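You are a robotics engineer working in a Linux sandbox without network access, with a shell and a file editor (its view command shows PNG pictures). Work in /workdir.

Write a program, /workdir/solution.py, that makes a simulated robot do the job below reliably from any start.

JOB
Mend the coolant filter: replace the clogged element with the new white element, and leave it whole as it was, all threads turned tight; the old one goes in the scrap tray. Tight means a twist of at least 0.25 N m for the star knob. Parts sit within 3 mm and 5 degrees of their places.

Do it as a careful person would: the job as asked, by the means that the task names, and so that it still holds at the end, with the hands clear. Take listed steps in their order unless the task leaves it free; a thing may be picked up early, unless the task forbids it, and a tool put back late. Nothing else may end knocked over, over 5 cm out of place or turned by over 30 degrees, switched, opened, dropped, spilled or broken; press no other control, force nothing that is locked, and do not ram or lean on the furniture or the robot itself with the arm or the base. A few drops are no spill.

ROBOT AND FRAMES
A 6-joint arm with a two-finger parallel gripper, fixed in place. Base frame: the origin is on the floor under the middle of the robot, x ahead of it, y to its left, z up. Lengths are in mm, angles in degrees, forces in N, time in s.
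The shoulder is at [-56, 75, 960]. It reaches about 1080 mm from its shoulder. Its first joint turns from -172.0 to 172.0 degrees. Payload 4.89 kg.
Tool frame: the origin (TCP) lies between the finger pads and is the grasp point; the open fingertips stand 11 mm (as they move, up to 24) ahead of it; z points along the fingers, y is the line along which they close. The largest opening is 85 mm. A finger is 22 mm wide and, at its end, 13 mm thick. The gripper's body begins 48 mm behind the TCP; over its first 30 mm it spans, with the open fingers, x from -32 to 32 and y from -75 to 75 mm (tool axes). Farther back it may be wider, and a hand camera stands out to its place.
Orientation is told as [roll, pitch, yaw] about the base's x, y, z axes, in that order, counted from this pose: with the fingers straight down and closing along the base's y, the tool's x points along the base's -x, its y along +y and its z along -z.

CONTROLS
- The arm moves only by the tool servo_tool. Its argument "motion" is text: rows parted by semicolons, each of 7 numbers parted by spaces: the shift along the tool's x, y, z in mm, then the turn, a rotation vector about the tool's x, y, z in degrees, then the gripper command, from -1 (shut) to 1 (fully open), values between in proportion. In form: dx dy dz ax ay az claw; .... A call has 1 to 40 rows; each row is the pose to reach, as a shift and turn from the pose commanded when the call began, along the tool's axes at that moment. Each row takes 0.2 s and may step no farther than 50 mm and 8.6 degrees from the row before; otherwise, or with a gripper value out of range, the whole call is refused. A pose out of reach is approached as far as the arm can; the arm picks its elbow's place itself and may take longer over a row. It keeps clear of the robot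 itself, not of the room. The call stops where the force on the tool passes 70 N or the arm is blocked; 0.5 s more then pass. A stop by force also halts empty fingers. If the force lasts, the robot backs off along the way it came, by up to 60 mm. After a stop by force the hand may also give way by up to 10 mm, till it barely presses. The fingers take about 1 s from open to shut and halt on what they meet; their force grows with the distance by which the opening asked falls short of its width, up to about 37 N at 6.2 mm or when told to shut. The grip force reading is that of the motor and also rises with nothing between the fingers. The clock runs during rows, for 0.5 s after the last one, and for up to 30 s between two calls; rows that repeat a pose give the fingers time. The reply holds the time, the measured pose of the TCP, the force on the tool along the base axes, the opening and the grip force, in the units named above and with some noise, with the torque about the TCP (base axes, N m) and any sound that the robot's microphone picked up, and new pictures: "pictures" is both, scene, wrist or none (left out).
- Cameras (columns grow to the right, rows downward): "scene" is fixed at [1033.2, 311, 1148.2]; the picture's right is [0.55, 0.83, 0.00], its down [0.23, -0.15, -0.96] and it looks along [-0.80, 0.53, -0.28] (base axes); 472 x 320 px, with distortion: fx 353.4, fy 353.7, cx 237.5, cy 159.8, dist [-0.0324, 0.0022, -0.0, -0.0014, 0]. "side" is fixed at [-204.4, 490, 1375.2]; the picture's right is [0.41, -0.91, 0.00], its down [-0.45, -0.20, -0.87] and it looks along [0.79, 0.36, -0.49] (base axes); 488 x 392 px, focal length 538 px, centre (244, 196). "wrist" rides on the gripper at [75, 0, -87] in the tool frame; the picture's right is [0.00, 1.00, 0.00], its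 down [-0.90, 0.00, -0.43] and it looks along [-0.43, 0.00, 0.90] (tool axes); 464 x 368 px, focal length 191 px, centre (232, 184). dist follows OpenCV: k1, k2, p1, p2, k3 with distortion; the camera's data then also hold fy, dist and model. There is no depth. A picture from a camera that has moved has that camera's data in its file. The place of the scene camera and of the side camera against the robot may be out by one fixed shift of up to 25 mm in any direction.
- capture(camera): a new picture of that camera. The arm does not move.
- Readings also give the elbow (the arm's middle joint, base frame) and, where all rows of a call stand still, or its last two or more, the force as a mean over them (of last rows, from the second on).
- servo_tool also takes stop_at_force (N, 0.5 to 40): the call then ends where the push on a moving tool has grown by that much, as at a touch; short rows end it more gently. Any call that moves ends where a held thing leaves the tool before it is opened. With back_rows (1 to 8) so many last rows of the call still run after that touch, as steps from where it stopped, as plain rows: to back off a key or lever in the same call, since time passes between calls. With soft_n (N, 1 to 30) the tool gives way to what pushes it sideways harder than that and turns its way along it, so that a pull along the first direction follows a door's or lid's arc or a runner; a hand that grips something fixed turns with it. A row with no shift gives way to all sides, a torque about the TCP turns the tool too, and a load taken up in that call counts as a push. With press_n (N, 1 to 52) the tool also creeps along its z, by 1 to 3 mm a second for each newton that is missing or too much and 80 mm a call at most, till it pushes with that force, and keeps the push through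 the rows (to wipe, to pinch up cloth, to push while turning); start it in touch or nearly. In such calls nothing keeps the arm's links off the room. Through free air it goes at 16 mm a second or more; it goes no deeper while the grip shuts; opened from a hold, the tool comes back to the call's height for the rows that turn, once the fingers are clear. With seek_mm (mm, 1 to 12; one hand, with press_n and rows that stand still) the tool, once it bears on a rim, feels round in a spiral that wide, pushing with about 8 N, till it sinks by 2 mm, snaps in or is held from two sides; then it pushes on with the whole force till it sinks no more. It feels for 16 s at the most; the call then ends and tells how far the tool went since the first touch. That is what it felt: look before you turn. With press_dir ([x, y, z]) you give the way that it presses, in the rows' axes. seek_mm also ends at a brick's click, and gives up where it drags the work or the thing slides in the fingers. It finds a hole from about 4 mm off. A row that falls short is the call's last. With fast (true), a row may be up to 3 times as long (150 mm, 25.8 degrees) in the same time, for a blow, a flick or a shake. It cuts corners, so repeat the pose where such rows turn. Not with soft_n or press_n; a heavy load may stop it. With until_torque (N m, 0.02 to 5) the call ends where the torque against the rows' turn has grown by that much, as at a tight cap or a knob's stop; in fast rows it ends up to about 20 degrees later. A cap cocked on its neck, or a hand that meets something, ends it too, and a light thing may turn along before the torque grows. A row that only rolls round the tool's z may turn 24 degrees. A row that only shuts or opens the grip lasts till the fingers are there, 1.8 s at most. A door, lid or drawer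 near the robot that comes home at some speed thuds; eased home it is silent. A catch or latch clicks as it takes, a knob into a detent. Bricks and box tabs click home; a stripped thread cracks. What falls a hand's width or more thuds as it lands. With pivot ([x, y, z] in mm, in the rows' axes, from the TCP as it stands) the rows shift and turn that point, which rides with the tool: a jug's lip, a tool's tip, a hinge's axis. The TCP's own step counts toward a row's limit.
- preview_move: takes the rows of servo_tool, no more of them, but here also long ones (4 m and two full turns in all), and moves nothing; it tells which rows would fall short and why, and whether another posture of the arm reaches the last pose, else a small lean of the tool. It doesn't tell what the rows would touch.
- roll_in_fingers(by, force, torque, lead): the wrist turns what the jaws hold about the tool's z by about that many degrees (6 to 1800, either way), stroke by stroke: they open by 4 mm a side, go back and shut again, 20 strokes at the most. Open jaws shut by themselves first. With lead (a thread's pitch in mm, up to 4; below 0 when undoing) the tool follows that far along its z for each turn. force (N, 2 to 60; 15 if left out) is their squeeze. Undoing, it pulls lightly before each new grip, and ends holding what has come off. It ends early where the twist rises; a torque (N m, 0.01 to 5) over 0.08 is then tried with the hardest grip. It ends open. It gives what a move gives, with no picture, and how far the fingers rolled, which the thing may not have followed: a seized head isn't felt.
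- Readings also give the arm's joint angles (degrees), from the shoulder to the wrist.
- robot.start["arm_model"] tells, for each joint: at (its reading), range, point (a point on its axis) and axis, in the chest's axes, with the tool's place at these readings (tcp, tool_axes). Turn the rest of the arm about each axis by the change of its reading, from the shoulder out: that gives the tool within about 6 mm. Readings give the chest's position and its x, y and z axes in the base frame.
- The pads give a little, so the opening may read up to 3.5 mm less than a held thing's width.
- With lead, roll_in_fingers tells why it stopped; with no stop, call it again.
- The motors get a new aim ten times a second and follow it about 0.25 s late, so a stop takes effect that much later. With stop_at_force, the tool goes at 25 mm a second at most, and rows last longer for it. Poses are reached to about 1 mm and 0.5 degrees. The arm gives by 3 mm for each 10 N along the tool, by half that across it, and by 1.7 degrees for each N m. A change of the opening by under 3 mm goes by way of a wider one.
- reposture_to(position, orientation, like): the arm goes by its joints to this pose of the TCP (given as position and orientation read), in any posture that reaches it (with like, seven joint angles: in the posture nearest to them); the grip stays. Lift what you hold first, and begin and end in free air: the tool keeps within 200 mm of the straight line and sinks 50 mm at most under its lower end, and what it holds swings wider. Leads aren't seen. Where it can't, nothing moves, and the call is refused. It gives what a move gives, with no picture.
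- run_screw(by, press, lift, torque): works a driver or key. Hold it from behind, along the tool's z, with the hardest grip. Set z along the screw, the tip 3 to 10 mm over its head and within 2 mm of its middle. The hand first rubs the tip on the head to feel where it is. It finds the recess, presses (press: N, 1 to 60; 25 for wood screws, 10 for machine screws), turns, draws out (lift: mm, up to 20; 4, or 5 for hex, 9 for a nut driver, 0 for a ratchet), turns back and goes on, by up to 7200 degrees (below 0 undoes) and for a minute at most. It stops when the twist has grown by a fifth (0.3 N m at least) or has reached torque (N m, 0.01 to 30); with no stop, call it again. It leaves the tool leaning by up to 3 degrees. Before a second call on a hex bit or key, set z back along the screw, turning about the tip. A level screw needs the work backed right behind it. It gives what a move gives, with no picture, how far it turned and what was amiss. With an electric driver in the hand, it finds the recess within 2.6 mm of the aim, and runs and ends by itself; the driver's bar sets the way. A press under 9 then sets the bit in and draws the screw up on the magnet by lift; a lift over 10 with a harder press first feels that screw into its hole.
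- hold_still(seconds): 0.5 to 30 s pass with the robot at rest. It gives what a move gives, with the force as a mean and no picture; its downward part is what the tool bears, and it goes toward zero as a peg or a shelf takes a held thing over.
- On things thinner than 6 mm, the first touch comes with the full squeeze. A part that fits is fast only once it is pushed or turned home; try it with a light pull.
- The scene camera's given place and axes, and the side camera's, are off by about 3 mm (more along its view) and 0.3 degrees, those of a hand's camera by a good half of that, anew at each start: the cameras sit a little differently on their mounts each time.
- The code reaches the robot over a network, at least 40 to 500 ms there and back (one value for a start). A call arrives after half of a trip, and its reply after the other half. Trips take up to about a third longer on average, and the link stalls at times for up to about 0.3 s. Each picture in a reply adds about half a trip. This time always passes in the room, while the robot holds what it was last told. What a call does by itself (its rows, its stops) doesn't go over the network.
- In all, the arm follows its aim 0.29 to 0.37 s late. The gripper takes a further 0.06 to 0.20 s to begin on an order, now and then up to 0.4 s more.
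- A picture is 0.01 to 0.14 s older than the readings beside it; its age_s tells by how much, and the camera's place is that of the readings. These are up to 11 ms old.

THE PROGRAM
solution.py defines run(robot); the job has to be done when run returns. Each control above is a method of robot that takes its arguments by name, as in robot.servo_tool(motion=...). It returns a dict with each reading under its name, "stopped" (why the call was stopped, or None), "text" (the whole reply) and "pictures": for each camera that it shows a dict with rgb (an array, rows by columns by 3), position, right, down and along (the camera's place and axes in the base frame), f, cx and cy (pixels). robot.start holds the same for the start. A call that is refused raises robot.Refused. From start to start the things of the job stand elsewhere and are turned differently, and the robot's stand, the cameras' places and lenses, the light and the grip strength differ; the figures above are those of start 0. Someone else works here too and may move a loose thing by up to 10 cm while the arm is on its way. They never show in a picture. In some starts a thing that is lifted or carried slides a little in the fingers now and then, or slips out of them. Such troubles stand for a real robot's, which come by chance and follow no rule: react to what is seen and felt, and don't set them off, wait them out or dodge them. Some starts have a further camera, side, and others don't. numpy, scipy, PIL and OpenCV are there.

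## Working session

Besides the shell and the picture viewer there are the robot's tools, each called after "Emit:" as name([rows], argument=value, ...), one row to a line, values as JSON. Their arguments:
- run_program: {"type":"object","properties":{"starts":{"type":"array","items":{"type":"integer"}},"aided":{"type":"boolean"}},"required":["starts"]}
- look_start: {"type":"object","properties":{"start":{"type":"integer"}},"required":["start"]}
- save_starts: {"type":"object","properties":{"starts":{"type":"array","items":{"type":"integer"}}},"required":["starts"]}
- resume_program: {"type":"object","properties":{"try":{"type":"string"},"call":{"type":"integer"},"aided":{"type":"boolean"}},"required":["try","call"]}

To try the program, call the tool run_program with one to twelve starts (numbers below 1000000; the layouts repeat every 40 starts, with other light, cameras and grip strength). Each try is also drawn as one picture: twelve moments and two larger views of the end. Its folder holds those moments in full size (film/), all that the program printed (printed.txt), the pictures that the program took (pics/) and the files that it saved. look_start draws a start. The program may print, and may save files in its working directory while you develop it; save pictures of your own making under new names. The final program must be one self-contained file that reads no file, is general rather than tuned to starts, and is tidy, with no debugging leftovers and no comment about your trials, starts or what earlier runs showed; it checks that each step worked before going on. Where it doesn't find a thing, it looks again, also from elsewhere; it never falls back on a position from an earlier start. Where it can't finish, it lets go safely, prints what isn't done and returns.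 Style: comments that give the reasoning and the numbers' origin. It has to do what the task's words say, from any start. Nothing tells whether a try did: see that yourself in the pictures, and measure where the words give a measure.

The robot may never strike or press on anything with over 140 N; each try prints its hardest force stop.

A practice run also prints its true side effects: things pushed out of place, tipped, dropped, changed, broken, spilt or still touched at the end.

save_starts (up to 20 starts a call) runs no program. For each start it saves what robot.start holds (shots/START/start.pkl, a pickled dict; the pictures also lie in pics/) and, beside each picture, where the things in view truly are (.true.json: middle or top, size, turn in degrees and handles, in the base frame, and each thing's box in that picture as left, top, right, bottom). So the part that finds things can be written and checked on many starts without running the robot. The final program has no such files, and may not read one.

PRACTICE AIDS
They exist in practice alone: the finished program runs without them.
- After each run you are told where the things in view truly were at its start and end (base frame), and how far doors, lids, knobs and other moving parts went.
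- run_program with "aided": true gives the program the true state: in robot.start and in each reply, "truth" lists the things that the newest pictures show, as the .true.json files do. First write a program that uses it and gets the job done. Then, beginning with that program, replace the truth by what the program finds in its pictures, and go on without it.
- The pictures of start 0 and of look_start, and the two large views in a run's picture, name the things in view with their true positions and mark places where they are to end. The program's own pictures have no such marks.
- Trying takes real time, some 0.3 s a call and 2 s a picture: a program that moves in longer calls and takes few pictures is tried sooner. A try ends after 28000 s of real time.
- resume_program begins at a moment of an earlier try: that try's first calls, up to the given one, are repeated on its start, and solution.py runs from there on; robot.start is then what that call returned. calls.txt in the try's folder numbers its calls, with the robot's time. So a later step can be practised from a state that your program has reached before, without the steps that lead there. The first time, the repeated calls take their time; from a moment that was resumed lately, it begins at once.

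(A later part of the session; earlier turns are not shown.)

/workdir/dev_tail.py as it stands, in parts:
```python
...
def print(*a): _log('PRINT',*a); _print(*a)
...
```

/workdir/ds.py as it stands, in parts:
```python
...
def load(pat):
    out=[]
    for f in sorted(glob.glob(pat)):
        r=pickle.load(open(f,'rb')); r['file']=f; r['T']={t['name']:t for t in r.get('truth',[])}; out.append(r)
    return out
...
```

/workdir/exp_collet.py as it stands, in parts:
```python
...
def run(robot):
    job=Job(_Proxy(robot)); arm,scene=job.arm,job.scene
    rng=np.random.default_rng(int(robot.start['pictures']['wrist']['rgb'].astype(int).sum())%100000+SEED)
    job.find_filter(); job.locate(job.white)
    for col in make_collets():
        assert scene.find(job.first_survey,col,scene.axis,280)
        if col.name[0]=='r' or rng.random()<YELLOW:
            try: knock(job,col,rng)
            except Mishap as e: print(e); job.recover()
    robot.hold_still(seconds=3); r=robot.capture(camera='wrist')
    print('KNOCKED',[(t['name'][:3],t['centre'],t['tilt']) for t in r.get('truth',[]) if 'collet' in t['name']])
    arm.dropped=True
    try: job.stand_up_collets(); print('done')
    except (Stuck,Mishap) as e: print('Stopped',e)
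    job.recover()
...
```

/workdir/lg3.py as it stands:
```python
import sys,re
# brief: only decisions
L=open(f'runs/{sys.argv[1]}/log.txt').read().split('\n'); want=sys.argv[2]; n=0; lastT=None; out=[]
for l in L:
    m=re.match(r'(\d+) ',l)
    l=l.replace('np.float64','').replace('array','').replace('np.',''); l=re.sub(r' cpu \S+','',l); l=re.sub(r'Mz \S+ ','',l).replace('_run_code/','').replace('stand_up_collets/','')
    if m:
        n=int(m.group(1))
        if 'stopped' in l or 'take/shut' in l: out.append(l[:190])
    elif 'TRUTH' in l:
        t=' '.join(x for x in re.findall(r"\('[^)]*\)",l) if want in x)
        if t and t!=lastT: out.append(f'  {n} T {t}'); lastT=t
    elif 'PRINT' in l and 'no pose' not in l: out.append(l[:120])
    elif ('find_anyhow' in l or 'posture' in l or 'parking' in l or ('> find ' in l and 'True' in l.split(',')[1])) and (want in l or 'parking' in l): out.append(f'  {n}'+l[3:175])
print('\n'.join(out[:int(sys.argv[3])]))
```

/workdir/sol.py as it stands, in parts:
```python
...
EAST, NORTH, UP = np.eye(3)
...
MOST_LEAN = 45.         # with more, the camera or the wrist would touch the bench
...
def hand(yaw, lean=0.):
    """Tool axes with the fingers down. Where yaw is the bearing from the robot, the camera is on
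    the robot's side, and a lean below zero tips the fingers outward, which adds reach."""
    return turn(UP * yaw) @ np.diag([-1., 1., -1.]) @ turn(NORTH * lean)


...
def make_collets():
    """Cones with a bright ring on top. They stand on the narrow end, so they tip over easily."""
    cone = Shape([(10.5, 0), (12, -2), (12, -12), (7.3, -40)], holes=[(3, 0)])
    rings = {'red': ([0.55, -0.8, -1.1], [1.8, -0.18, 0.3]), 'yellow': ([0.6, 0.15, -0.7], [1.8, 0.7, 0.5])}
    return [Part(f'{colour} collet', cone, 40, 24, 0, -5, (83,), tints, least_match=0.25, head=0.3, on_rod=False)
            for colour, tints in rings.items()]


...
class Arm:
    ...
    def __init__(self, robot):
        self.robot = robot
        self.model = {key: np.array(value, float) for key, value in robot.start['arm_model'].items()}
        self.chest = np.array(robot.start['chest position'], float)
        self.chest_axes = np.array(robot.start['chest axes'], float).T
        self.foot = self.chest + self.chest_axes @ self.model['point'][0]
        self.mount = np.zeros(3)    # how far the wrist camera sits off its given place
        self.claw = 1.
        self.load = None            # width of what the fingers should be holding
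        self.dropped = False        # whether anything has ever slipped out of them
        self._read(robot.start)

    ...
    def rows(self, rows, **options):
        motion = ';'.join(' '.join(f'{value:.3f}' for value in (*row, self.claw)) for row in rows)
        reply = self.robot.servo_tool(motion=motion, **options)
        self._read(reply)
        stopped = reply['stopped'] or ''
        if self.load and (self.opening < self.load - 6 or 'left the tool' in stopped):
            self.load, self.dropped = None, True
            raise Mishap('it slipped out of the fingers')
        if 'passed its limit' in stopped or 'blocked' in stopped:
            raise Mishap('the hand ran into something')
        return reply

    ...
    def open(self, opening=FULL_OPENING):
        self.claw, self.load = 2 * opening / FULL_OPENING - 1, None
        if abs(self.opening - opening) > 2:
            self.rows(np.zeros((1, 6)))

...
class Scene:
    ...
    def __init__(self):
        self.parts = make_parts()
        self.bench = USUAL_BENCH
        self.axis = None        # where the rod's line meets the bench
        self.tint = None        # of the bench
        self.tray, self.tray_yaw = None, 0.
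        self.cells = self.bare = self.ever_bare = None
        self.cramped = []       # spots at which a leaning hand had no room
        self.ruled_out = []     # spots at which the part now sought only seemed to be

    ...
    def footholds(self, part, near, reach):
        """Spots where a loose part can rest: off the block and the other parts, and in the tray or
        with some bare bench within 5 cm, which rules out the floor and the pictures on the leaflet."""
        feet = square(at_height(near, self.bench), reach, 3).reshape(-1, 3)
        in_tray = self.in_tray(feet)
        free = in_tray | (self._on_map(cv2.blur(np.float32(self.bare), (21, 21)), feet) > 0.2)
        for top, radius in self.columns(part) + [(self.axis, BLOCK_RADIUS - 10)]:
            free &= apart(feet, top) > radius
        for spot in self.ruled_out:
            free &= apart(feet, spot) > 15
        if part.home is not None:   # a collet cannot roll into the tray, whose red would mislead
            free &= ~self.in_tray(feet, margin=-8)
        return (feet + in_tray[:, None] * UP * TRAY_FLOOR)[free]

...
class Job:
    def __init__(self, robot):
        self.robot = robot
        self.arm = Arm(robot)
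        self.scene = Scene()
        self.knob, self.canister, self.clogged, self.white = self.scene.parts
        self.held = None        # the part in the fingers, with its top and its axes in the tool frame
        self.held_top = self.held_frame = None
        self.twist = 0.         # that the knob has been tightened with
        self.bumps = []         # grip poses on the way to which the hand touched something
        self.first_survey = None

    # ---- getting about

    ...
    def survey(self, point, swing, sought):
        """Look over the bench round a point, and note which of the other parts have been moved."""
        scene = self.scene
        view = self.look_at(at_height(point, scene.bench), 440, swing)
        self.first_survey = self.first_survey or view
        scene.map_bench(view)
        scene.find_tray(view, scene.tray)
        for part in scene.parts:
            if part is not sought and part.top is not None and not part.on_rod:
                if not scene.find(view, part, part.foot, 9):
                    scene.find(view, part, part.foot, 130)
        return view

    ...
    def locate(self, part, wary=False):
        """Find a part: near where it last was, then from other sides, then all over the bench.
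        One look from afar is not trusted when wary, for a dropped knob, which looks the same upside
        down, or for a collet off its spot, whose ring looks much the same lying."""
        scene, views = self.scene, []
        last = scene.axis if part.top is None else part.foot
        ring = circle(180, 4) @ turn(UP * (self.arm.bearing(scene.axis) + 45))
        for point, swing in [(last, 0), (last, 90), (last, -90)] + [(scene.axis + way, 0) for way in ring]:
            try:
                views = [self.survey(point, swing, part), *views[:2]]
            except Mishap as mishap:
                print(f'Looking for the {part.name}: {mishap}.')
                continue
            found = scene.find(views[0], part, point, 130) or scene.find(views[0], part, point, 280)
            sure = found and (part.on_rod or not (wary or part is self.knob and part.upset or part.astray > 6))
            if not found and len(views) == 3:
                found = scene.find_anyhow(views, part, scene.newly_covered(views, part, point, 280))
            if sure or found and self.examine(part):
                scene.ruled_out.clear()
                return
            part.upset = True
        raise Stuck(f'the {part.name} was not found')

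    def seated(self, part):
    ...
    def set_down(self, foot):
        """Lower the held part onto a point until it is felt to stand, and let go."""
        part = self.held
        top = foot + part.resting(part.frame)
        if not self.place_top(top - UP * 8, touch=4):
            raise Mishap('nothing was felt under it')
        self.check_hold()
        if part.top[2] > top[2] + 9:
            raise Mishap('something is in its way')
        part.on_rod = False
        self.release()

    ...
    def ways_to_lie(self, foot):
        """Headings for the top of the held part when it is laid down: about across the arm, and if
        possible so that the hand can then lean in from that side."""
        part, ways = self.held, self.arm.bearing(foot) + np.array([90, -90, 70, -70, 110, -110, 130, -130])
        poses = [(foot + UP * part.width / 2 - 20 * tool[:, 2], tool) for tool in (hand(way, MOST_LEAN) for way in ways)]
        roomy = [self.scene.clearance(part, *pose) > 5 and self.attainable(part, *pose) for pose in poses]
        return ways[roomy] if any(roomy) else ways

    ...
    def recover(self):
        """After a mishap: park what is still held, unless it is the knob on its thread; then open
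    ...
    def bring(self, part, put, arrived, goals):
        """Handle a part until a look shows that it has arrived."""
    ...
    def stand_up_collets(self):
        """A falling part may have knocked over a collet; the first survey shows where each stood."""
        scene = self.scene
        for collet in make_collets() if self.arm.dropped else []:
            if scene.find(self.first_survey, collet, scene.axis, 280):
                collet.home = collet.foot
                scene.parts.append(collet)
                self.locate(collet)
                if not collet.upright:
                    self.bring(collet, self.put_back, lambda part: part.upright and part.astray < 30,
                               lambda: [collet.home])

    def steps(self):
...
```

Emit:
run_program(starts=[2,12,22,4,5,3,16,7,19,38], aided=true)

```text
start 2: the program ran to its end; ended at 251 s after 108 calls; force stops 0; side effects: none; picture: runs/037_start2/film.png
truly, at the start (base frame, mm): white element middle [258.0, 619.0, 776.0], turned -84.0 degrees; filter canister middle [430.0, 645.0, 827.0], turned 0.0 degrees; star knob middle [430.0, 645.0, 887.0], turned 0.0 degrees; filter scrap tray top [600.0, 655.0, 744.0], turned 0.0 degrees
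truly, at the end (base frame, mm): white element middle [258.0, 619.0, 776.0], turned -84.0 degrees; filter canister middle [430.0, 645.0, 827.0], turned 0.0 degrees; star knob middle [430.0, 645.0, 887.0], turned 0.0 degrees; filter scrap tray top [600.0, 655.0, 744.0], turned 0.0 degrees; yellow-ringed collet middle [496.0, 858.0, 760.0], turned -3.0 degrees; scrap tray middle [600.0, 655.0, 755.0], turned 0.0 degrees; filter leaflet middle [423.0, 987.0, 873.0], turned -1.0 degrees; red-ringed collet middle [278.0, 785.0, 760.0], turned 166.0 degrees; black tube plug middle [159.0, 791.0, 747.0], turned 0.0 degrees
KNOCKED [('yel', [496.0, 858.0, 760.0], 0), ('red', [236.0, 783.0, 751.0], 83)]
done

start 12: the program ran to its end; ended at 529 s after 238 calls; force stops 0; side effects: none; picture: runs/037_start12/film.png
truly, at the start (base frame, mm): white element middle [287.0, 588.0, 776.0], turned 48.0 degrees; filter canister middle [430.0, 645.0, 827.0], turned 0.0 degrees; star knob middle [430.0, 645.0, 887.0], turned 0.0 degrees; filter scrap tray top [600.0, 655.0, 744.0], turned 0.0 degrees; green air tube middle [68.0, 662.0, 743.0]; black air tube middle [140.0, 657.0, 743.0]
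truly, at the end (base frame, mm): white element middle [287.0, 588.0, 776.0], turned 48.0 degrees; filter canister middle [429.0, 645.0, 827.0], turned 1.0 degrees; star knob middle [430.0, 645.0, 887.0], turned 21.0 degrees; filter scrap tray top [600.0, 655.0, 744.0], turned 0.0 degrees; yellow-ringed collet middle [515.0, 845.0, 760.0], turned 76.0 degrees; filter leaflet middle [422.0, 996.0, 873.0], turned -5.0 degrees; scrap tray middle [600.0, 655.0, 755.0], turned 0.0 degrees; red-ringed collet middle [276.0, 786.0, 760.0], turned -135.0 degrees; black tube plug middle [159.0, 791.0, 747.0], turned 0.0 degrees; black tube plug middle [121.0, 791.0, 747.0], turned 0.0 degrees
KNOCKED [('yel', [508.0, 825.0, 751.0], 83), ('red', [256.0, 789.0, 751.0], 83)]
The yellow collet: something is in its way; looking again.
Setting the yellow collet aside: something is in its way.
done

start 22: the program ran to its end; ended at 397 s after 157 calls; force stops 0; side effects: none; picture: runs/037_start22/film.png
truly, at the start (base frame, mm): white element middle [192.0, 722.0, 776.0], turned 141.0 degrees; filter canister middle [380.0, 745.0, 827.0], turned 0.0 degrees; star knob middle [380.0, 745.0, 887.0], turned 0.0 degrees; filter scrap tray top [550.0, 755.0, 744.0], turned 0.0 degrees
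truly, at the end (base frame, mm): white element middle [177.0, 633.0, 776.0], turned 143.0 degrees; filter canister middle [380.0, 745.0, 827.0], turned 0.0 degrees; star knob middle [380.0, 745.0, 887.0], turned 0.0 degrees; filter scrap tray top [550.0, 755.0, 744.0], turned 0.0 degrees; yellow-ringed collet middle [465.0, 945.0, 760.0], turned -2.0 degrees; scrap tray middle [550.0, 755.0, 755.0], turned 0.0 degrees; red-ringed collet middle [225.0, 886.0, 760.0], turned 35.0 degrees; filter leaflet middle [434.0, 1145.0, 873.0], turned -8.0 degrees; black tube plug middle [109.0, 891.0, 747.0], turned 0.0 degrees
KNOCKED [('red', [217.0, 846.0, 751.0], 83), ('yel', [465.0, 945.0, 760.0], 0)]
The red collet: it slipped out of the fingers; looking again.
done

start 4: the program ran to its end; ended at 84 s after 37 calls; force stops 0; side effects: none; picture: runs/037_start4/film.png
truly, at the start (base frame, mm): white element middle [168.0, 699.0, 776.0], turned 155.0 degrees; filter canister middle [330.0, 695.0, 827.0], turned 0.0 degrees; star knob middle [330.0, 695.0, 887.0], turned 0.0 degrees; filter scrap tray top [500.0, 705.0, 744.0], turned 0.0 degrees; green air tube middle [-32.0, 712.0, 743.0]; black air tube middle [40.0, 707.0, 743.0]; green tube plug middle [-51.0, 841.0, 747.0], turned 0.0 degrees; green tube plug middle [-13.0, 841.0, 747.0], turned 0.0 degrees; black tube plug middle [21.0, 841.0, 747.0], turned 0.0 degrees
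truly, at the end (base frame, mm): white element middle [168.0, 699.0, 776.0], turned 155.0 degrees; filter canister middle [330.0, 695.0, 827.0], turned 0.0 degrees; star knob middle [330.0, 695.0, 887.0], turned 0.0 degrees; filter scrap tray top [500.0, 705.0, 744.0], turned 0.0 degrees; yellow-ringed collet middle [415.0, 895.0, 760.0], turned -2.0 degrees; red-ringed collet middle [202.0, 836.0, 760.0], turned -19.0 degrees; filter leaflet middle [264.0, 1051.0, 873.0], turned 3.0 degrees; scrap tray middle [500.0, 705.0, 755.0], turned 0.0 degrees
KNOCKED [('red', [202.0, 836.0, 760.0], 0), ('yel', [415.0, 895.0, 760.0], 0)]
done

start 5: the program ran to its end; ended at 296 s after 130 calls; force stops 0; side effects: none; picture: runs/037_start5/film.png
truly, at the start (base frame, mm): white element middle [652.0, 137.0, 776.0], turned 2.0 degrees; filter canister middle [725.0, 188.0, 827.0], turned -45.0 degrees; star knob middle [725.0, 188.0, 887.0], turned -45.0 degrees; filter scrap tray top [852.0, 74.0, 744.0], turned -45.0 degrees; green air tube middle [481.0, 455.0, 743.0]; green tube plug middle [559.0, 560.0, 747.0], turned -45.0 degrees; black air tube middle [528.0, 401.0, 743.0]; green tube plug middle [585.0, 533.0, 747.0], turned -45.0 degrees; black tube plug middle [609.0, 509.0, 747.0], turned -45.0 degrees; black tube plug middle [636.0, 482.0, 747.0], turned -45.0 degrees
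truly, at the end (base frame, mm): white element middle [652.0, 137.0, 776.0], turned 2.0 degrees; filter canister middle [725.0, 188.0, 827.0], turned -45.0 degrees; star knob middle [725.0, 188.0, 887.0], turned -45.0 degrees; filter scrap tray top [852.0, 74.0, 744.0], turned -45.0 degrees; yellow-ringed collet middle [948.0, 255.0, 760.0], turned -52.0 degrees; filter leaflet middle [1050.0, 404.0, 873.0], turned -48.0 degrees; scrap tray middle [852.0, 74.0, 755.0], turned -45.0 degrees; red-ringed collet middle [714.0, 396.0, 760.0], turned 1.0 degrees
KNOCKED [('yel', [948.0, 255.0, 760.0], 0), ('red', [689.0, 383.0, 751.0], 83)]
done

start 3: the program ran to its end; ended at 261 s after 111 calls; force stops 0; side effects: none; picture: runs/037_start3/film.png
truly, at the start (base frame, mm): white element middle [629.0, -242.0, 776.0], turned -113.0 degrees; filter canister middle [695.0, -380.0, 827.0], turned -90.0 degrees; star knob middle [695.0, -380.0, 887.0], turned -90.0 degrees; filter scrap tray top [705.0, -550.0, 744.0], turned -90.0 degrees
truly, at the end (base frame, mm): white element middle [629.0, -242.0, 776.0], turned -113.0 degrees; filter canister middle [695.0, -380.0, 827.0], turned -90.0 degrees; star knob middle [695.0, -380.0, 887.0], turned -90.0 degrees; filter scrap tray top [705.0, -550.0, 744.0], turned -90.0 degrees; yellow-ringed collet middle [895.0, -465.0, 760.0], turned -92.0 degrees; filter leaflet middle [1041.0, -435.0, 873.0], turned -94.0 degrees; scrap tray middle [705.0, -550.0, 755.0], turned -90.0 degrees; red-ringed collet middle [836.0, -226.0, 760.0], turned 163.0 degrees
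KNOCKED [('red', [799.0, -223.0, 751.0], 83), ('yel', [895.0, -465.0, 760.0], 0)]
done

start 16: the program ran to its end; ended at 98 s after 37 calls; force stops 0; side effects: none; picture: runs/037_start16/film.png
truly, at the start (base frame, mm): white element middle [845.0, 71.0, 776.0], turned 102.0 degrees; filter canister middle [866.0, 187.0, 827.0], turned -45.0 degrees; star knob middle [866.0, 187.0, 887.0], turned -45.0 degrees; filter scrap tray top [993.0, 74.0, 744.0], turned -45.0 degrees; green air tube middle [622.0, 455.0, 743.0]; black air tube middle [669.0, 401.0, 743.0]
truly, at the end (base frame, mm): white element middle [845.0, 71.0, 776.0], turned 102.0 degrees; filter canister middle [866.0, 187.0, 827.0], turned -45.0 degrees; star knob middle [866.0, 187.0, 887.0], turned -45.0 degrees; filter scrap tray top [993.0, 74.0, 744.0], turned -45.0 degrees; yellow-ringed collet middle [1068.0, 269.0, 760.0], turned -47.0 degrees; red-ringed collet middle [872.0, 368.0, 760.0], turned -45.0 degrees; scrap tray middle [993.0, 74.0, 755.0], turned -45.0 degrees; filter leaflet middle [1124.0, 448.0, 873.0], turned -38.0 degrees; black tube plug middle [778.0, 482.0, 747.0], turned -45.0 degrees; black air tube middle [669.0, 401.0, 743.0]
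KNOCKED [('red', [872.0, 368.0, 760.0], 0), ('yel', [1068.0, 269.0, 760.0], 0)]
done

start 7: the program ran to its end; ended at 687 s after 297 calls; force stops 0; side effects: none; picture: runs/037_start7/film.png
truly, at the start (base frame, mm): white element middle [271.0, -620.0, 776.0], turned -175.0 degrees; filter canister middle [223.0, -760.0, 827.0], turned -135.0 degrees; star knob middle [223.0, -760.0, 887.0], turned -135.0 degrees; filter scrap tray top [110.0, -887.0, 744.0], turned -135.0 degrees; green air tube middle [491.0, -516.0, 743.0]; black air tube middle [436.0, -563.0, 743.0]
truly, at the end (base frame, mm): white element middle [271.0, -620.0, 776.0], turned -175.0 degrees; filter canister middle [223.0, -760.0, 827.0], turned -135.0 degrees; star knob middle [223.0, -760.0, 887.0], turned -136.0 degrees; filter scrap tray top [110.0, -888.0, 744.0], turned -135.0 degrees; yellow-ringed collet middle [292.0, -987.0, 760.0], turned -135.0 degrees; scrap tray middle [110.0, -888.0, 755.0], turned -135.0 degrees; filter leaflet middle [517.0, -976.0, 873.0], turned -134.0 degrees; red-ringed collet middle [433.0, -749.0, 760.0], turned -123.0 degrees; black tube plug middle [518.0, -672.0, 747.0], turned -135.0 degrees; black tube plug middle [544.0, -645.0, 747.0], turned -135.0 degrees; black air tube middle [436.0, -563.0, 743.0]
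KNOCKED [('yel', [292.0, -987.0, 760.0], 0), ('red', [422.0, -764.0, 751.0], 83)]
Looking for the red collet: no pose gives that view.
Looking for the red collet: no pose gives that view.
The red collet: the open hand touched something; looking again.
The red collet: the open hand touched something; looking again.
Looking for the red collet: no pose gives that view.
Looking for the red collet: no pose gives that view.
Looking for the red collet: no pose gives that view.
Looking for the red collet: no pose gives that view.
Looking for the yellow collet: no pose gives that view.
Looking for the yellow collet: no pose gives that view.
Stopped the yellow collet was not found

start 19: the program ran to its end; ended at 62 s after 27 calls; force stops 0; side effects: none; picture: runs/037_start19/film.png
truly, at the start (base frame, mm): white element middle [279.0, 815.0, 776.0], turned 124.0 degrees; filter canister middle [430.0, 745.0, 827.0], turned 0.0 degrees; star knob middle [430.0, 745.0, 887.0], turned 0.0 degrees; filter scrap tray top [600.0, 755.0, 744.0], turned 0.0 degrees; brass valve middle [784.0, 25.0, 872.0], turned -130.0 degrees
truly, at the end (base frame, mm): white element middle [279.0, 815.0, 776.0], turned 124.0 degrees; filter canister middle [430.0, 745.0, 827.0], turned 0.0 degrees; star knob middle [430.0, 745.0, 887.0], turned 0.0 degrees; filter scrap tray top [600.0, 755.0, 744.0], turned 0.0 degrees; yellow-ringed collet middle [515.0, 945.0, 760.0], turned -2.0 degrees; scrap tray middle [600.0, 755.0, 755.0], turned 0.0 degrees; red-ringed collet middle [275.0, 885.0, 760.0], turned -2.0 degrees; filter leaflet middle [376.0, 1113.0, 873.0], turned -11.0 degrees; black tube plug middle [159.0, 891.0, 747.0], turned 0.0 degrees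; black air tube middle [140.0, 757.0, 743.0]
KNOCKED [('red', [275.0, 885.0, 760.0], 0), ('yel', [515.0, 945.0, 760.0], 0)]
done

start 38: the program ran to its end; ended at 259 s after 117 calls; force stops 0; side effects: none; picture: runs/037_start38/film.png
truly, at the start (base frame, mm): white element middle [104.0, 642.0, 776.0], turned 0.0 degrees; filter canister middle [330.0, 595.0, 827.0], turned 0.0 degrees; star knob middle [330.0, 595.0, 887.0], turned 0.0 degrees; filter scrap tray top [500.0, 605.0, 744.0], turned 0.0 degrees; red-ringed collet middle [175.0, 735.0, 760.0], turned -2.0 degrees; black air tube middle [40.0, 607.0, 743.0]; black tube plug middle [59.0, 741.0, 747.0], turned 0.0 degrees; green air tube middle [-32.0, 612.0, 743.0]; black tube plug middle [21.0, 741.0, 747.0], turned 0.0 degrees; green tube plug middle [-13.0, 741.0, 747.0], turned 0.0 degrees; scrap tray middle [500.0, 605.0, 755.0], turned 0.0 degrees; yellow-ringed collet middle [415.0, 795.0, 760.0], turned -2.0 degrees
truly, at the end (base frame, mm): white element middle [104.0, 642.0, 776.0], turned 0.0 degrees; filter canister middle [330.0, 595.0, 827.0], turned 0.0 degrees; star knob middle [330.0, 595.0, 887.0], turned 0.0 degrees; filter scrap tray top [500.0, 605.0, 744.0], turned 0.0 degrees; filter leaflet middle [360.0, 935.0, 873.0], turned -1.0 degrees; yellow-ringed collet middle [415.0, 795.0, 760.0], turned -2.0 degrees; scrap tray middle [500.0, 605.0, 755.0], turned 0.0 degrees; red-ringed collet middle [176.0, 736.0, 760.0], turned 81.0 degrees
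KNOCKED [('red', [164.0, 714.0, 751.0], 83), ('yel', [415.0, 795.0, 760.0], 0)]
done
```

```bash
cd /workdir; echo == 12; python3 lg3.py 037_start12 yel 60 | tail -32; echo == 7; python3 lg3.py 037_start7 red 40
```

```text
== 12
  143> posture ('yellow collet', -136, -42, 'room', (5.3))
  147 T ('yellow-r', [515.0, 544.0, 933.0], 1)
149 set_down/place_top/move 341.7 [513.6, 559.4, 793.8] [0.1, -41.8, -84.9] F [-0.6, -0.4, -0.7] w 23.6 ['stopped in row 2: the force on the tool changed by as much a']
  150 T ('yellow-r', [515.0, 546.0, 770.0], 1)
PRINT The yellow collet: something is in its way; looking again.
  152 T ('yellow-r', [515.0, 544.0, 933.0], 1)
  152> parking_place (([515.1, 544.9, 739.3]), float32(50.0))
  152> posture ('yellow collet', -136, -42, 'room', (5.3))
156 set_down/place_top/move 353.1 [512.9, 558.4, 796.2] [0.2, -41.8, -84.9] F [-1.1, -0.5, -0.9] w 23.6 ['stopped in row 2: the force on the tool changed by as much a']
  157 T ('yellow-r', [514.0, 545.0, 773.0], 1)
PRINT Setting the yellow collet aside: something is in its way.
158 recover/place_top/move 355.2 [513.1, 558.7, 795.3] [0.1, -41.6, -84.9] F [0.7, -0.4, -0.5] w 23.6 ['stopped in row 1: the force on the tool changed by as much a']
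  163 T ('yellow-r', [505.0, 538.0, 751.0], 83)
  163> find ('yellow collet', True_, 130, ([493.6, 523. , 779.3]), 'tilt', 0, '', 'spin', 11, False, 0.29)
  170> find_anyhow ('yellow collet', True_, 289, ([494.8, 520.6, 753.5]), 'foot', ([504.8, 537.8, 739.3]), 'tilt', 83, -120, 'spin', -24, [0.34, 0.28, 0.27])
  170> posture ('yellow collet', -170, -8, 'room', (4.0))
175 grip_fallen/take/shut 394.1 [498.4, 526.7, 765.7] [0.0, -8.1, -120.3] F [0.21, -0.06, 0.01] w 23.3 
  177 T ('yellow-r', [504.0, 537.0, 951.0], 83)
  177> parking_place (([290.1, 689.9, 739.3]), float32(67.9535))
  177> posture ('yellow collet', 129, -8, 'room', (23.6))
  180 T ('yellow-r', [291.0, 691.0, 951.0], 83)
182 set_down/place_top/move 413.9 [279.5, 685.5, 765.9] [-0.4, -8.1, -158.7] F [-0.4, 0.5, -0.2] w 23.3 ['stopped in row 2: the force on the tool changed by as much a']
  183 T ('yellow-r', [292.0, 690.0, 751.0], 83)
  188 T ('yellow-r', [291.0, 690.0, 751.0], 83)
  188> find ('yellow collet', True_, 130, ([276.2, 680.2, 779.3]), 'tilt', 0, '', 'spin', -63, False, 0.29)
  195> find_anyhow ('yellow collet', True_, 289, ([273.2, 682.5, 753.4]), 'foot', ([291.7, 689.5, 739.3]), 'tilt', 83, -159, 'spin', -68, [0.32, 0.28, 0.28])
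  195> posture ('yellow collet', 128, 41, 'room', (7.1))
200 grip_fallen/take/shut 457.0 [272.0, 683.1, 767.4] [-0.2, 41.5, -159.3] F [-0.04, -0.04, 0.05] w 23.1 
  202 T ('yellow-r', [292.0, 690.0, 950.0], 83)
  202> parking_place (([215.1, 684.9, 739.3]), float32(55.0))
  202> posture ('yellow collet', 136, -41, 'room', (21.6))
  204 T ('yellow-r', [214.0, 684.0, 932.0], 1)
== 7
  4 T ('red-ring', [431.0, -750.0, 760.0], 0)
  18> find ('red collet', True_, 280, ([ 431.8, -749. ,  779.3]), 'tilt', 0, '', 'spin', 0, False, 0.36)
PRINT KNOCKED [('yel', [292.0, -987.0, 760.0], 0), ('red', [422.0, -764.0, 751.0], 83)]
  30> find ('red collet', True_, 280, ([ 431.8, -749. ,  779.3]), 'tilt', 0, '', 'spin', 0, False, 0.36)
  32 T ('red-ring', [422.0, -764.0, 751.0], 83)
  34> find ('red collet', True_, 130, ([ 409.6, -778.4,  779.3]), 'tilt', 0, '', 'spin', 0, False, 0.27)
  41> find_anyhow ('red collet', True_, 289, ([ 411.7, -780.9,  753.3]), 'foot', ([ 424.1, -765.4,  739.3]), 'tilt', 83, -129, 'spin', -32, [0.21, 0.26, 0.18])
  47> find_anyhow ('red collet', False, 652, ([ 411.7, -780.9,  753.3]), 'foot', ([ 424.1, -765.4,  739.3]), 'tilt', 83, -129, 'spin', -32, None)
  49> find_anyhow ('red collet', True_, 692, ([ 126.5, -820.6,  753.4]), 'foot', ([ 142.6, -809.1,  739.3]), 'tilt', 83, -144, 'spin', -53, [0.25, 0.19, 0.06])
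  56> find_anyhow ('red collet', True_, 248, ([ 122.7, -825.8,  758.8]), 'foot', ([ 136.1, -811.8,  739.3]), 'tilt', 75, -134, 'spin', -46, [0.22, 0.06, 0.39])
  56> posture ('red collet', 131, 0, 'room', (-13.0))
61 grip_fallen/take/move 144.3 [127.5, -822.8, 791.4] [0.0, 0.2, 46.0] F [-0.5, -0.8, 1.7] w 46.7 ['stopped in row 2: the force on the tool changed by as much a']
PRINT The red collet: the open hand touched something; looking again.
  69> find_anyhow ('red collet', True_, 825, ([ 165.6, -861. ,  753.6]), 'foot', ([ 179.1, -846.5,  739.3]), 'tilt', 83, -133, 'spin', -43, [0.24, 0.16, 0.26])
  76> find_anyhow ('red collet', True_, 228, ([ 154.3, -858.7,  753.6]), 'foot', ([ 168.2, -844.5,  739.3]), 'tilt', 83, -134, 'spin', -44, [0.16, 0.15, 0.32])
  76> posture ('red collet', 129, 0, 'room', (-13.0))
80 grip_fallen/take/move 195.8 [155.9, -856.9, 791.3] [0.0, 0.3, 45.3] F [0.7, 0.7, 1.2] w 46.7 ['stopped in row 2: the force on the tool changed by as much a']
PRINT The red collet: the open hand touched something; looking again.
  87> find_anyhow ('red collet', False, 1014, ([ 154.3, -858.7,  753.6]), 'foot', ([ 168.2, -844.5,  739.3]), 'tilt', 83, -134, 'spin', -44, None)
  89> find_anyhow ('red collet', True_, 989, ([  60.2, -842.8,  753.6]), 'foot', ([  47.2, -827.8,  739.3]), 'tilt', 83, -49, 'spin', -43, [0.25, 0.01, 0.32])
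  96> find_anyhow ('red collet', False_, 237, ([  60.2, -842.8,  753.6]), 'foot', ([  47.2, -827.8,  739.3]), 'tilt', 83, -49, 'spin', -43, None)
  98> find_anyhow ('red collet', True_, 1192, ([ 411.6, -779.3,  753.4]), 'foot', ([ 421.2, -761.9,  739.3]), 'tilt', 83, -119, 'spin', -30, [0.16, 0.23, 0.05])
  105> find_anyhow ('red collet', True_, 289, ([ 411.4, -780.4,  753.3]), 'foot', ([ 424.1, -765.2,  739.3]), 'tilt', 83, -130, 'spin', -38, [0.21, 0.23, 0.21])
  105> posture ('red collet', -64, 0, 'room', (64.5))
109 grip_fallen/take/shut 264.5 [413.9, -777.7, 765.5] [0.1, -0.3, -129.9] F [-0.05, 0.21, 0.32] w 23.3 
  111 T ('red-ring', [423.0, -765.0, 950.0], 83)
  111> parking_place (([ 387.9, -640.2,  739.3]), float32(65.90699))
  111> posture ('red collet', 89, 0, 'room', (24.2))
  113 T ('red-ring', [390.0, -640.0, 950.0], 83)
115 set_down/place_top/move 279.7 [402.6, -632.8, 765.9] [0.1, -0.6, 27.1] F [-0.4, -0.7, -2.5] w 23.3 ['stopped in row 2: the force on the tool changed by as much a']
  116 T ('red-ring', [389.0, -640.0, 751.0], 83)
  126> find ('red collet', True_, 130, ([ 405.4, -631.5,  779.3]), 'tilt', 0, '', 'spin', 119, False, 0.33)
  133> find_anyhow ('red collet', True_, 289, ([ 408.2, -631.1,  753.6]), 'foot', ([ 390.3, -639.7,  739.3]), 'tilt', 83, 26, 'spin', 116, [0.24, 0.21, 0.23])
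  133> posture ('red collet', 87, 0, 'room', (20.5))
138 grip_fallen/take/shut 335.1 [404.6, -633.7, 765.0] [0.0, -0.1, 26.0] F [0.12, 0.25, 0.17] w 23.2 
  140 T ('red-ring', [386.0, -640.0, 949.0], 83)
  140> parking_place (([ 177.9, -665.2,  739.3]), float32(48.999996))
  140> posture ('red collet', -129, 0, 'room', (5.2))
  143 T ('red-ring', [180.0, -666.0, 949.0], 83)
145 set_down/place_top/move 353.2 [164.1, -657.5, 765.1] [0.2, 0.0, 149.9] F [0.8, -0.4, -0.7] w 23.2 ['stopped in row 2: the force on the tool changed by as much a']
```

```bash
cd /workdir; grep -n "find_tray" runs/037_start7/log.txt | cut -c1-120 | head -14; sed -n '/^35 /,/^43 /p' runs/037_start7/log.txt | grep -v TRUTH | cut -c1-210; echo; grep -n "yellow\|PRINT" runs/037_start7/log.txt | grep -v TRUTH | tail -28 | cut -c1-190
```

```text
4:   > find_tray (np.True_, array([ 108.9, -888.9,  740. ]), 42) cpu 0.2
30:   > find_tray (np.True_, array([ 112.9, -888.9,  739.3]), 48) cpu 0.1
52:   > find_tray (np.True_, array([ 100.9, -892.9,  739.3]), 48) cpu 0.1
59:   > find_tray (False, array([ 100.9, -892.9,  739.3]), 48) cpu 0.1
76:   > find_tray (np.True_, array([ 104.9, -888.9,  739.3]), 48) cpu 0.1
85:   > find_tray (np.True_, array([ 100.9, -884.9,  739.3]), 132) cpu 0.1
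92:   > find_tray (np.True_, array([ 112.9, -892.9,  739.3]), 42) cpu 0.1
100:   > find_tray (np.True_, array([ 108.9, -892.9,  739.3]), 48) cpu 0.1
128:   > find_tray (np.True_, array([ 108.9, -892.9,  739.3]), 42) cpu 0.1
135:   > find_tray (np.True_, array([ 108.9, -888.9,  739.3]), 42) cpu 0.1
144:   > find_tray (np.True_, array([ 108.9, -888.9,  739.3]), 42) cpu 0.1
170:   > find_tray (np.True_, array([ 108.9, -892.9,  739.3]), 48) cpu 0.1
179:   > find_tray (np.True_, array([ 100.9, -896.9,  739.3]), 42) cpu 0.1
186:   > find_tray (np.True_, array([ 112.9, -892.9,  739.3]), 42) cpu 0.1
35 examine/look_at/move 80.1 [391.1, -739.5, 946.5] [-0.1, -9.8, -65.8] F [0.4, -0.3, -0.8] Mz 0.01 w 85.1 
36 examine/look_at/look 81.1 [391.1, -739.5, 946.0] [-0.1, -9.7, -65.8] F [-0.2, 0.01, 0.05] Mz -0.01 w 85.1 
37 examine/look_at/move 85.3 [400.5, -789.0, 952.0] [-0.2, -2.1, 54.2] F [0.4, -0.3, 0.1] Mz 0.0 w 85.1 
38 examine/look_at/look 86.2 [400.8, -788.6, 952.1] [-0.2, -2.1, 54.2] F [0.32, -0.02, 0.04] Mz -0.01 w 85.1 
39 examine/look_at/move 91.2 [416.2, -783.3, 951.9] [-0.2, -2.0, -111.7] F [-0.4, -0.4, 0.6] Mz 0.01 w 85.1 
40 examine/look_at/move 93.7 [423.7, -780.1, 951.2] [0.0, -2.0, 174.0] F [0.1, -0.9, 0.9] Mz -0.02 w 85.1 
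41 examine/look_at/look 94.7 [423.8, -780.1, 951.2] [0.0, -2.0, 174.1] F [-0.07, -0.12, -0.04] Mz 0.03 w 85.1 
   > find_anyhow ('red collet', np.True_, 289, array([ 411.7, -780.9,  753.3]), 'foot', array([ 424.1, -765.4,  739.3]), 'tilt', 83, -129, 'spin', -32, [0.21, 0.26, 0.18]) cpu 2.2
42 survey/look_at/move 100.8 [407.6, -730.1, 1078.1] [0.0, -0.2, -64.6] F [-0.1, 0.2, 0.7] Mz 0.04 w 85.1 
43 survey/look_at/look 101.8 [407.6, -730.1, 1078.0] [0.0, -0.2, -64.7] F [-0.24, -0.04, -0.08] Mz -0.01 w 85.1 

40:   > find ('yellow collet', np.True_, 280, array([ 304.6, -960.6,  779.3]), 'tilt', 0, '', 'spin', 0, False, 0.36) cpu 0.1
47:PRINT KNOCKED [('yel', [292.0, -987.0, 760.0], 0), ('red', [422.0, -764.0, 751.0], 83)]
80:PRINT Looking for the red collet: no pose gives that view.
81:PRINT Looking for the red collet: no pose gives that view.
123:PRINT The red collet: the open hand touched something; looking again.
165:PRINT The red collet: the open hand touched something; looking again.
174:PRINT Looking for the red collet: no pose gives that view.
175:PRINT Looking for the red collet: no pose gives that view.
456:PRINT Looking for the red collet: no pose gives that view.
457:PRINT Looking for the red collet: no pose gives that view.
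562:   > find ('yellow collet', np.True_, 280, array([ 304.6, -960.6,  779.3]), 'tilt', 0, '', 'spin', 0, False, 0.36) cpu 0.1
571:   > find ('yellow collet', np.True_, 130, array([ 293.3, -986.1,  779.3]), 'tilt', 0, '', 'spin', 0, False, 0.39) cpu 0.0
575:PRINT Looking for the yellow collet: no pose gives that view.
576:PRINT Looking for the yellow collet: no pose gives that view.
583:   > find ('yellow collet', False, 130, array([ 293.3, -986.1,  779.3]), 'tilt', 0, '', 'spin', 0, False, None) cpu 0.0
584:   > find ('yellow collet', False, 280, array([ 293.3, -986.1,  779.3]), 'tilt', 0, '', 'spin', 0, False, None) cpu 0.0
592:   > find ('yellow collet', False, 130, array([ 293.3, -986.1,  779.3]), 'tilt', 0, '', 'spin', 0, False, None) cpu 0.0
593:   > find ('yellow collet', False, 280, array([ 293.3, -986.1,  779.3]), 'tilt', 0, '', 'spin', 0, False, None) cpu 0.0
594:   > find_anyhow ('yellow collet', False, 1629, array([ 293.3, -986.1,  779.3]), 'foot', array([ 293.3, -986.1,  739.3]), 'tilt', 0, '', 'spin', 0, None) cpu 0.2
602:   > find ('yellow collet', False, 130, array([ 293.3, -986.1,  779.3]), 'tilt', 0, '', 'spin', 0, False, None) cpu 0.0
603:   > find ('yellow collet', False, 280, array([ 293.3, -986.1,  779.3]), 'tilt', 0, '', 'spin', 0, False, None) cpu 0.0
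604:   > find_anyhow ('yellow collet', False, 1355, array([ 293.3, -986.1,  779.3]), 'foot', array([ 293.3, -986.1,  739.3]), 'tilt', 0, '', 'spin', 0, None) cpu 0.1
612:   > find ('yellow collet', False, 130, array([ 293.3, -986.1,  779.3]), 'tilt', 0, '', 'spin', 0, False, None) cpu 0.0
613:   > find ('yellow collet', False, 280, array([ 293.3, -986.1,  779.3]), 'tilt', 0, '', 'spin', 0, False, None) cpu 0.0
614:   > find_anyhow ('yellow collet', np.True_, 1470, array([ 284.6, -979.5,  753.3]), 'foot', array([ 293.3, -997.3,  739.3]), 'tilt', 83, 116, 'spin', 24, [0.12, 0.21, 0.18]) cpu 0.6
618:PRINT Stopped the yellow collet was not found
```

```bash
cd /workdir; sed -n '/^143 /,/^151 /p' runs/037_start12/log.txt | cut -c1-330; grep "star kno" runs/037_start12/log.txt | wc -l; python3 - <<'E'
import pickle,glob
last=None
for f in sorted(glob.glob('/workdir/runs/037_start12/[0-9]*.pkl')):
    d=pickle.load(open(f,'rb'))
    for t in d.get('truth',[]):
        if t['name']=='star knob':
            k={a:b for a,b in t.items() if a in('turn','turned','yaw')}
            if k!=last: print(f[-24:],k); last=k
E
```

```text
143 lift/check_hold/look 324.7 [208.8, 684.4, 968.5] [-0.1, 41.2, -175.0] F [-0.1, -0.25, -1.17] Mz -0.02 w 23.6 
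   TRUTH [('white el', [287.0, 588.0, 776.0], 0), ('filter c', [430.0, 645.0, 827.0], 0), ('star kno', [430.0, 645.0, 887.0], 0), ('yellow-r', [231.0, 686.0, 952.0], 83), ('red-ring', [276.0, 786.0, 760.0], 0), ('scrap tr', [600.0, 655.0, 755.0], 0)]
   > check_hold ('yellow collet', array([-7.5,  0. , 11.3]), np.float64(-41.7), array([210.6, 684.6, 955.1])) cpu 0.1
   > parking_place (array([515.1, 544.9, 739.3]), np.float32(50.0)) cpu 0.0
   > posture ('yellow collet', -136, -42, 'room', np.float64(5.3)) cpu 0.1
144 carry/place_top/move 330.0 [351.3, 626.2, 962.9] [0.0, 2.4, 59.5] F [0.1, 0.5, -0.7] Mz -0.01 w 23.6 
145 carry/place_top/move 334.7 [493.1, 566.6, 957.6] [0.3, -35.9, -66.0] F [-0.1, -0.2, -0.7] Mz 0.0 w 23.6 
146 carry/place_top/move 336.0 [514.3, 557.5, 957.5] [0.2, -41.8, -84.9] F [0.3, 0.3, -0.7] Mz 0.01 w 23.6 
147 carry/check_hold/look 336.9 [514.3, 557.6, 956.8] [0.2, -41.7, -84.9] F [0.12, -0.13, -1.14] Mz 0.0 w 23.6 
   TRUTH [('white el', [287.0, 588.0, 776.0], 0), ('filter c', [430.0, 645.0, 827.0], 0), ('star kno', [430.0, 645.0, 887.0], 0), ('yellow-r', [515.0, 544.0, 933.0], 1), ('scrap tr', [600.0, 655.0, 755.0], 0), ('red-ring', [276.0, 786.0, 760.0], 0)]
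   > check_hold ('yellow collet', array([-7.5,  0. , 11.3]), np.float64(-41.7), array([515.5, 544.6, 953.3])) cpu 0.1
148 park/place_top/move 338.7 [513.4, 559.2, 841.7] [0.2, -41.7, -84.9] F [0.6, 0.9, -0.5] Mz 0.03 w 23.6 
149 set_down/place_top/move 341.7 [513.6, 559.4, 793.8] [0.1, -41.8, -84.9] F [-0.6, -0.4, -0.7] Mz 0.0 w 23.6 ['stopped in row 2: the force on the tool changed by as much a']
150 set_down/check_hold/look 342.6 [513.8, 559.4, 793.8] [0.2, -41.7, -84.9] F [0.15, -0.14, -0.9] Mz -0.02 w 23.6 
   TRUTH [('white el', [287.0, 588.0, 776.0], 0), ('filter c', [430.0, 645.0, 827.0], 0), ('star kno', [430.0, 645.0, 887.0], 0), ('yellow-r', [515.0, 546.0, 770.0], 1), ('scrap tr', [600.0, 655.0, 755.0], 0), ('red-ring', [276.0, 786.0, 760.0], 0)]
   > check_hold ('yellow collet', array([-7.5,  0. , 11.3]), np.float64(-41.7), array([515. , 546.4, 790.3])) cpu 0.1
PRINT The yellow collet: something is in its way; looking again.
151 lift/rise/move 345.2 [513.9, 557.8, 957.5] [0.2, -41.7, -84.9] F [0.0, -1.0, -1.2] Mz 0.01 w 23.6 
75
_start12/002_look_at.pkl {'yaw': 0.0}
_start12/032_look_at.pkl {'yaw': 21.0}
```

```bash
cd /workdir; cat > t34.py <<'E'
import pickle,glob,numpy as np,os,collections
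n=0; moved=collections.Counter()
for run in sorted(glob.glob('runs/0[12][0-9]_*')+glob.glob('runs/03[01]_*')):
    fs=sorted(glob.glob(run+'/[0-9]*.pkl'))
    if len(fs)<15: continue
    pos={}
    for f in fs[:9]+fs[9::3]+fs[-6:]:
        for t in pickle.load(open(f,'rb')).get('truth',[]):
            if t.get('centre'): pos.setdefault(t['name'],[]).append((np.array(t['centre']),t.get('tilt')))
    if not pos: continue
    n+=1; pr=open(run+'/printed.txt').read()
    for k in ('red-ringed collet','yellow-ringed collet','scrap tray','filter leaflet'):
        if k in pos:
            d=np.linalg.norm(pos[k][0][0]-pos[k][-1][0])
            if d>6:
                moved[k]+=1
                if k!='scrap tray': print(run,k,round(d),pos[k][-1][1],'slip' if 'slipped' in pr else '', 'SAB' if 'SAB' in pr else '')
print(n,moved)
E
python3 t34.py
```

```text
runs/018_start1 red-ringed collet 24 83  
runs/018_start12 red-ringed collet 17 83  
runs/030_start8 red-ringed collet 24 83 slip 
161 Counter({'red-ringed collet': 3, 'scrap tray': 1})
```

```bash
cd /workdir; cat runs/018_start1/printed.txt | head; cat runs/018_start12/printed.txt | head -5; sed -n 1,12p exp_drop.py | cut -c1-200
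```

```text
star knob dropped at [250. 670. 739.] -> {'name': 'star knob', 'centre': [267.0, 677.0, 753.0], 'size': [42.0, 38.0, 26.0], 'yaw': 179.0, 'tilt': 180, 'foot_top_z': [740.0, 766.0]}
no pose gives that view
canister dropped at [230. 760. 739.] -> {'name': 'filter canister', 'centre': [259.0, 793.0, 768.0], 'size': [56.0, 56.0, 94.0], 'yaw': 65.0, 'tilt': 90, 'foot_top_z': [729.0, 807.0]}
no pose gives that view
clogged element dropped at [220. 605. 739.] -> {'name': 'clogged element', 'centre': [251.0, 623.0, 776.0], 'size': [40.0, 40.0, 72.0], 'yaw': -41.0, 'tilt': 0, 'foot_top_z': [740.0, 812.0]}
no pose gives that view
white element dropped at [195. 725. 739.] -> {'name': 'white element', 'centre': [203.0, 761.0, 776.0], 'size': [40.0, 40.0, 72.0], 'yaw': -39.0, 'tilt': 0, 'foot_top_z': [740.0, 812.0]}
no pose gives that view
The filter is mended.
star knob dropped at [305. 715. 739.] -> {'name': 'star knob', 'centre': [267.0, 751.0, 756.0], 'size': [42.0, 38.0, 26.0], 'yaw': -76.0, 'tilt': 53, 'foot_top_z': [733.0, 779.0]}
no pose gives that view
canister dropped at [355. 755. 739.] -> {'name': 'filter canister', 'centre': [376.0, 873.0, 768.0], 'size': [56.0, 56.0, 94.0], 'yaw': 71.0, 'tilt': 90, 'foot_top_z': [731.0, 805.0]}
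no pose gives that view
clogged element dropped at [355. 760. 739.] -> {'name': 'clogged element', 'centre': [364.0, 799.0, 776.0], 'size': [40.0, 40.0, 72.0], 'yaw': 21.0, 'tilt': 0, 'foot_top_z': [740.0, 812.0]}

# ======== experiment: tip parts over, and photograph them
def _steps(self):
    arm,scene=self.arm,self.scene
    rng=np.random.default_rng(int(abs(self.robot.start['pictures']['wrist']['rgb'].astype(int).sum()))%100000)
    NM={'canister':'filter canister'}
    def truth(part):
        r=self.robot.servo_tool(motion=f'0 0 0 0 0 0 {arm.claw}',pictures='wrist')
        T=[t for t in r['truth'] if t['name']==NM.get(part.name,part.name)]
        return T[0] if T else None
    def tip(part):
        self.locate(part); self.grip(part,[])
```

```bash
cd /workdir; python3 - <<'E'
s=open('sol.py').read()
def rep(a,b,n=1):
    global s
    assert s.count(a)==n,(a,s.count(a)); s=s.replace(a,b)
rep('''                self.locate(collet)
                if not collet.upright:
                    self.bring(collet, self.put_back, lambda part: part.upright and part.astray < 30,
                               lambda: [collet.home])
''','''                self.bring(collet, self.put_back, at_home, lambda: [collet.home])
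''')
rep('''        scene = self.scene
        for collet in make_collets() if self.arm.dropped else []:
''','''        scene = self.scene

        def at_home(part):      # the 5 cm allowed, less a margin for the sighting
            return part.upright and part.astray < 40

        for collet in make_collets() if self.troubled else []:
''')
rep('''        self.dropped = False        # whether anything has ever slipped out of them
''','')
rep('''            self.load, self.dropped = None, True
''','''            self.load = None
''')
rep('''        self.first_survey = None
''','''        self.first_survey = None
        self.troubled = False   # whether anything has gone wrong while a part was handled
''')
rep('''                part.upset = True
                self.recover()
''','''                part.upset = self.troubled = True
                self.recover()
''')
rep('''margin=-8)''','''margin=-25)''')
rep('''        if part.top[2] > top[2] + 9:
''','''        if part.top[2] > top[2] + 9:
            self.scene.cramped.append(foot)
''')
rep('''        self.cramped = []       # spots at which a leaning hand had no room''','''        self.cramped = []       # spots at which the hand had no room''')
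rep('''        poses = [(foot + UP * part.width / 2 - 20 * tool[:, 2], tool) for tool in (hand(way, MOST_LEAN) for way in ways)]
''','''        tools = [hand(way, MOST_LEAN) for way in ways]
        poses = [(foot + UP * part.width / 2 - 11 * tool[:, 2], tool) for tool in tools]
''')
open('sol.py','w').write(s)
E
sed -i 's/arm.dropped=True/job.troubled=True/' exp_collet.py
cat sol.py dev_tail.py exp_slip.py > solution.py; python3 -c "import solution"; awk 'length>120' sol.py
```

```text
(no output)
```

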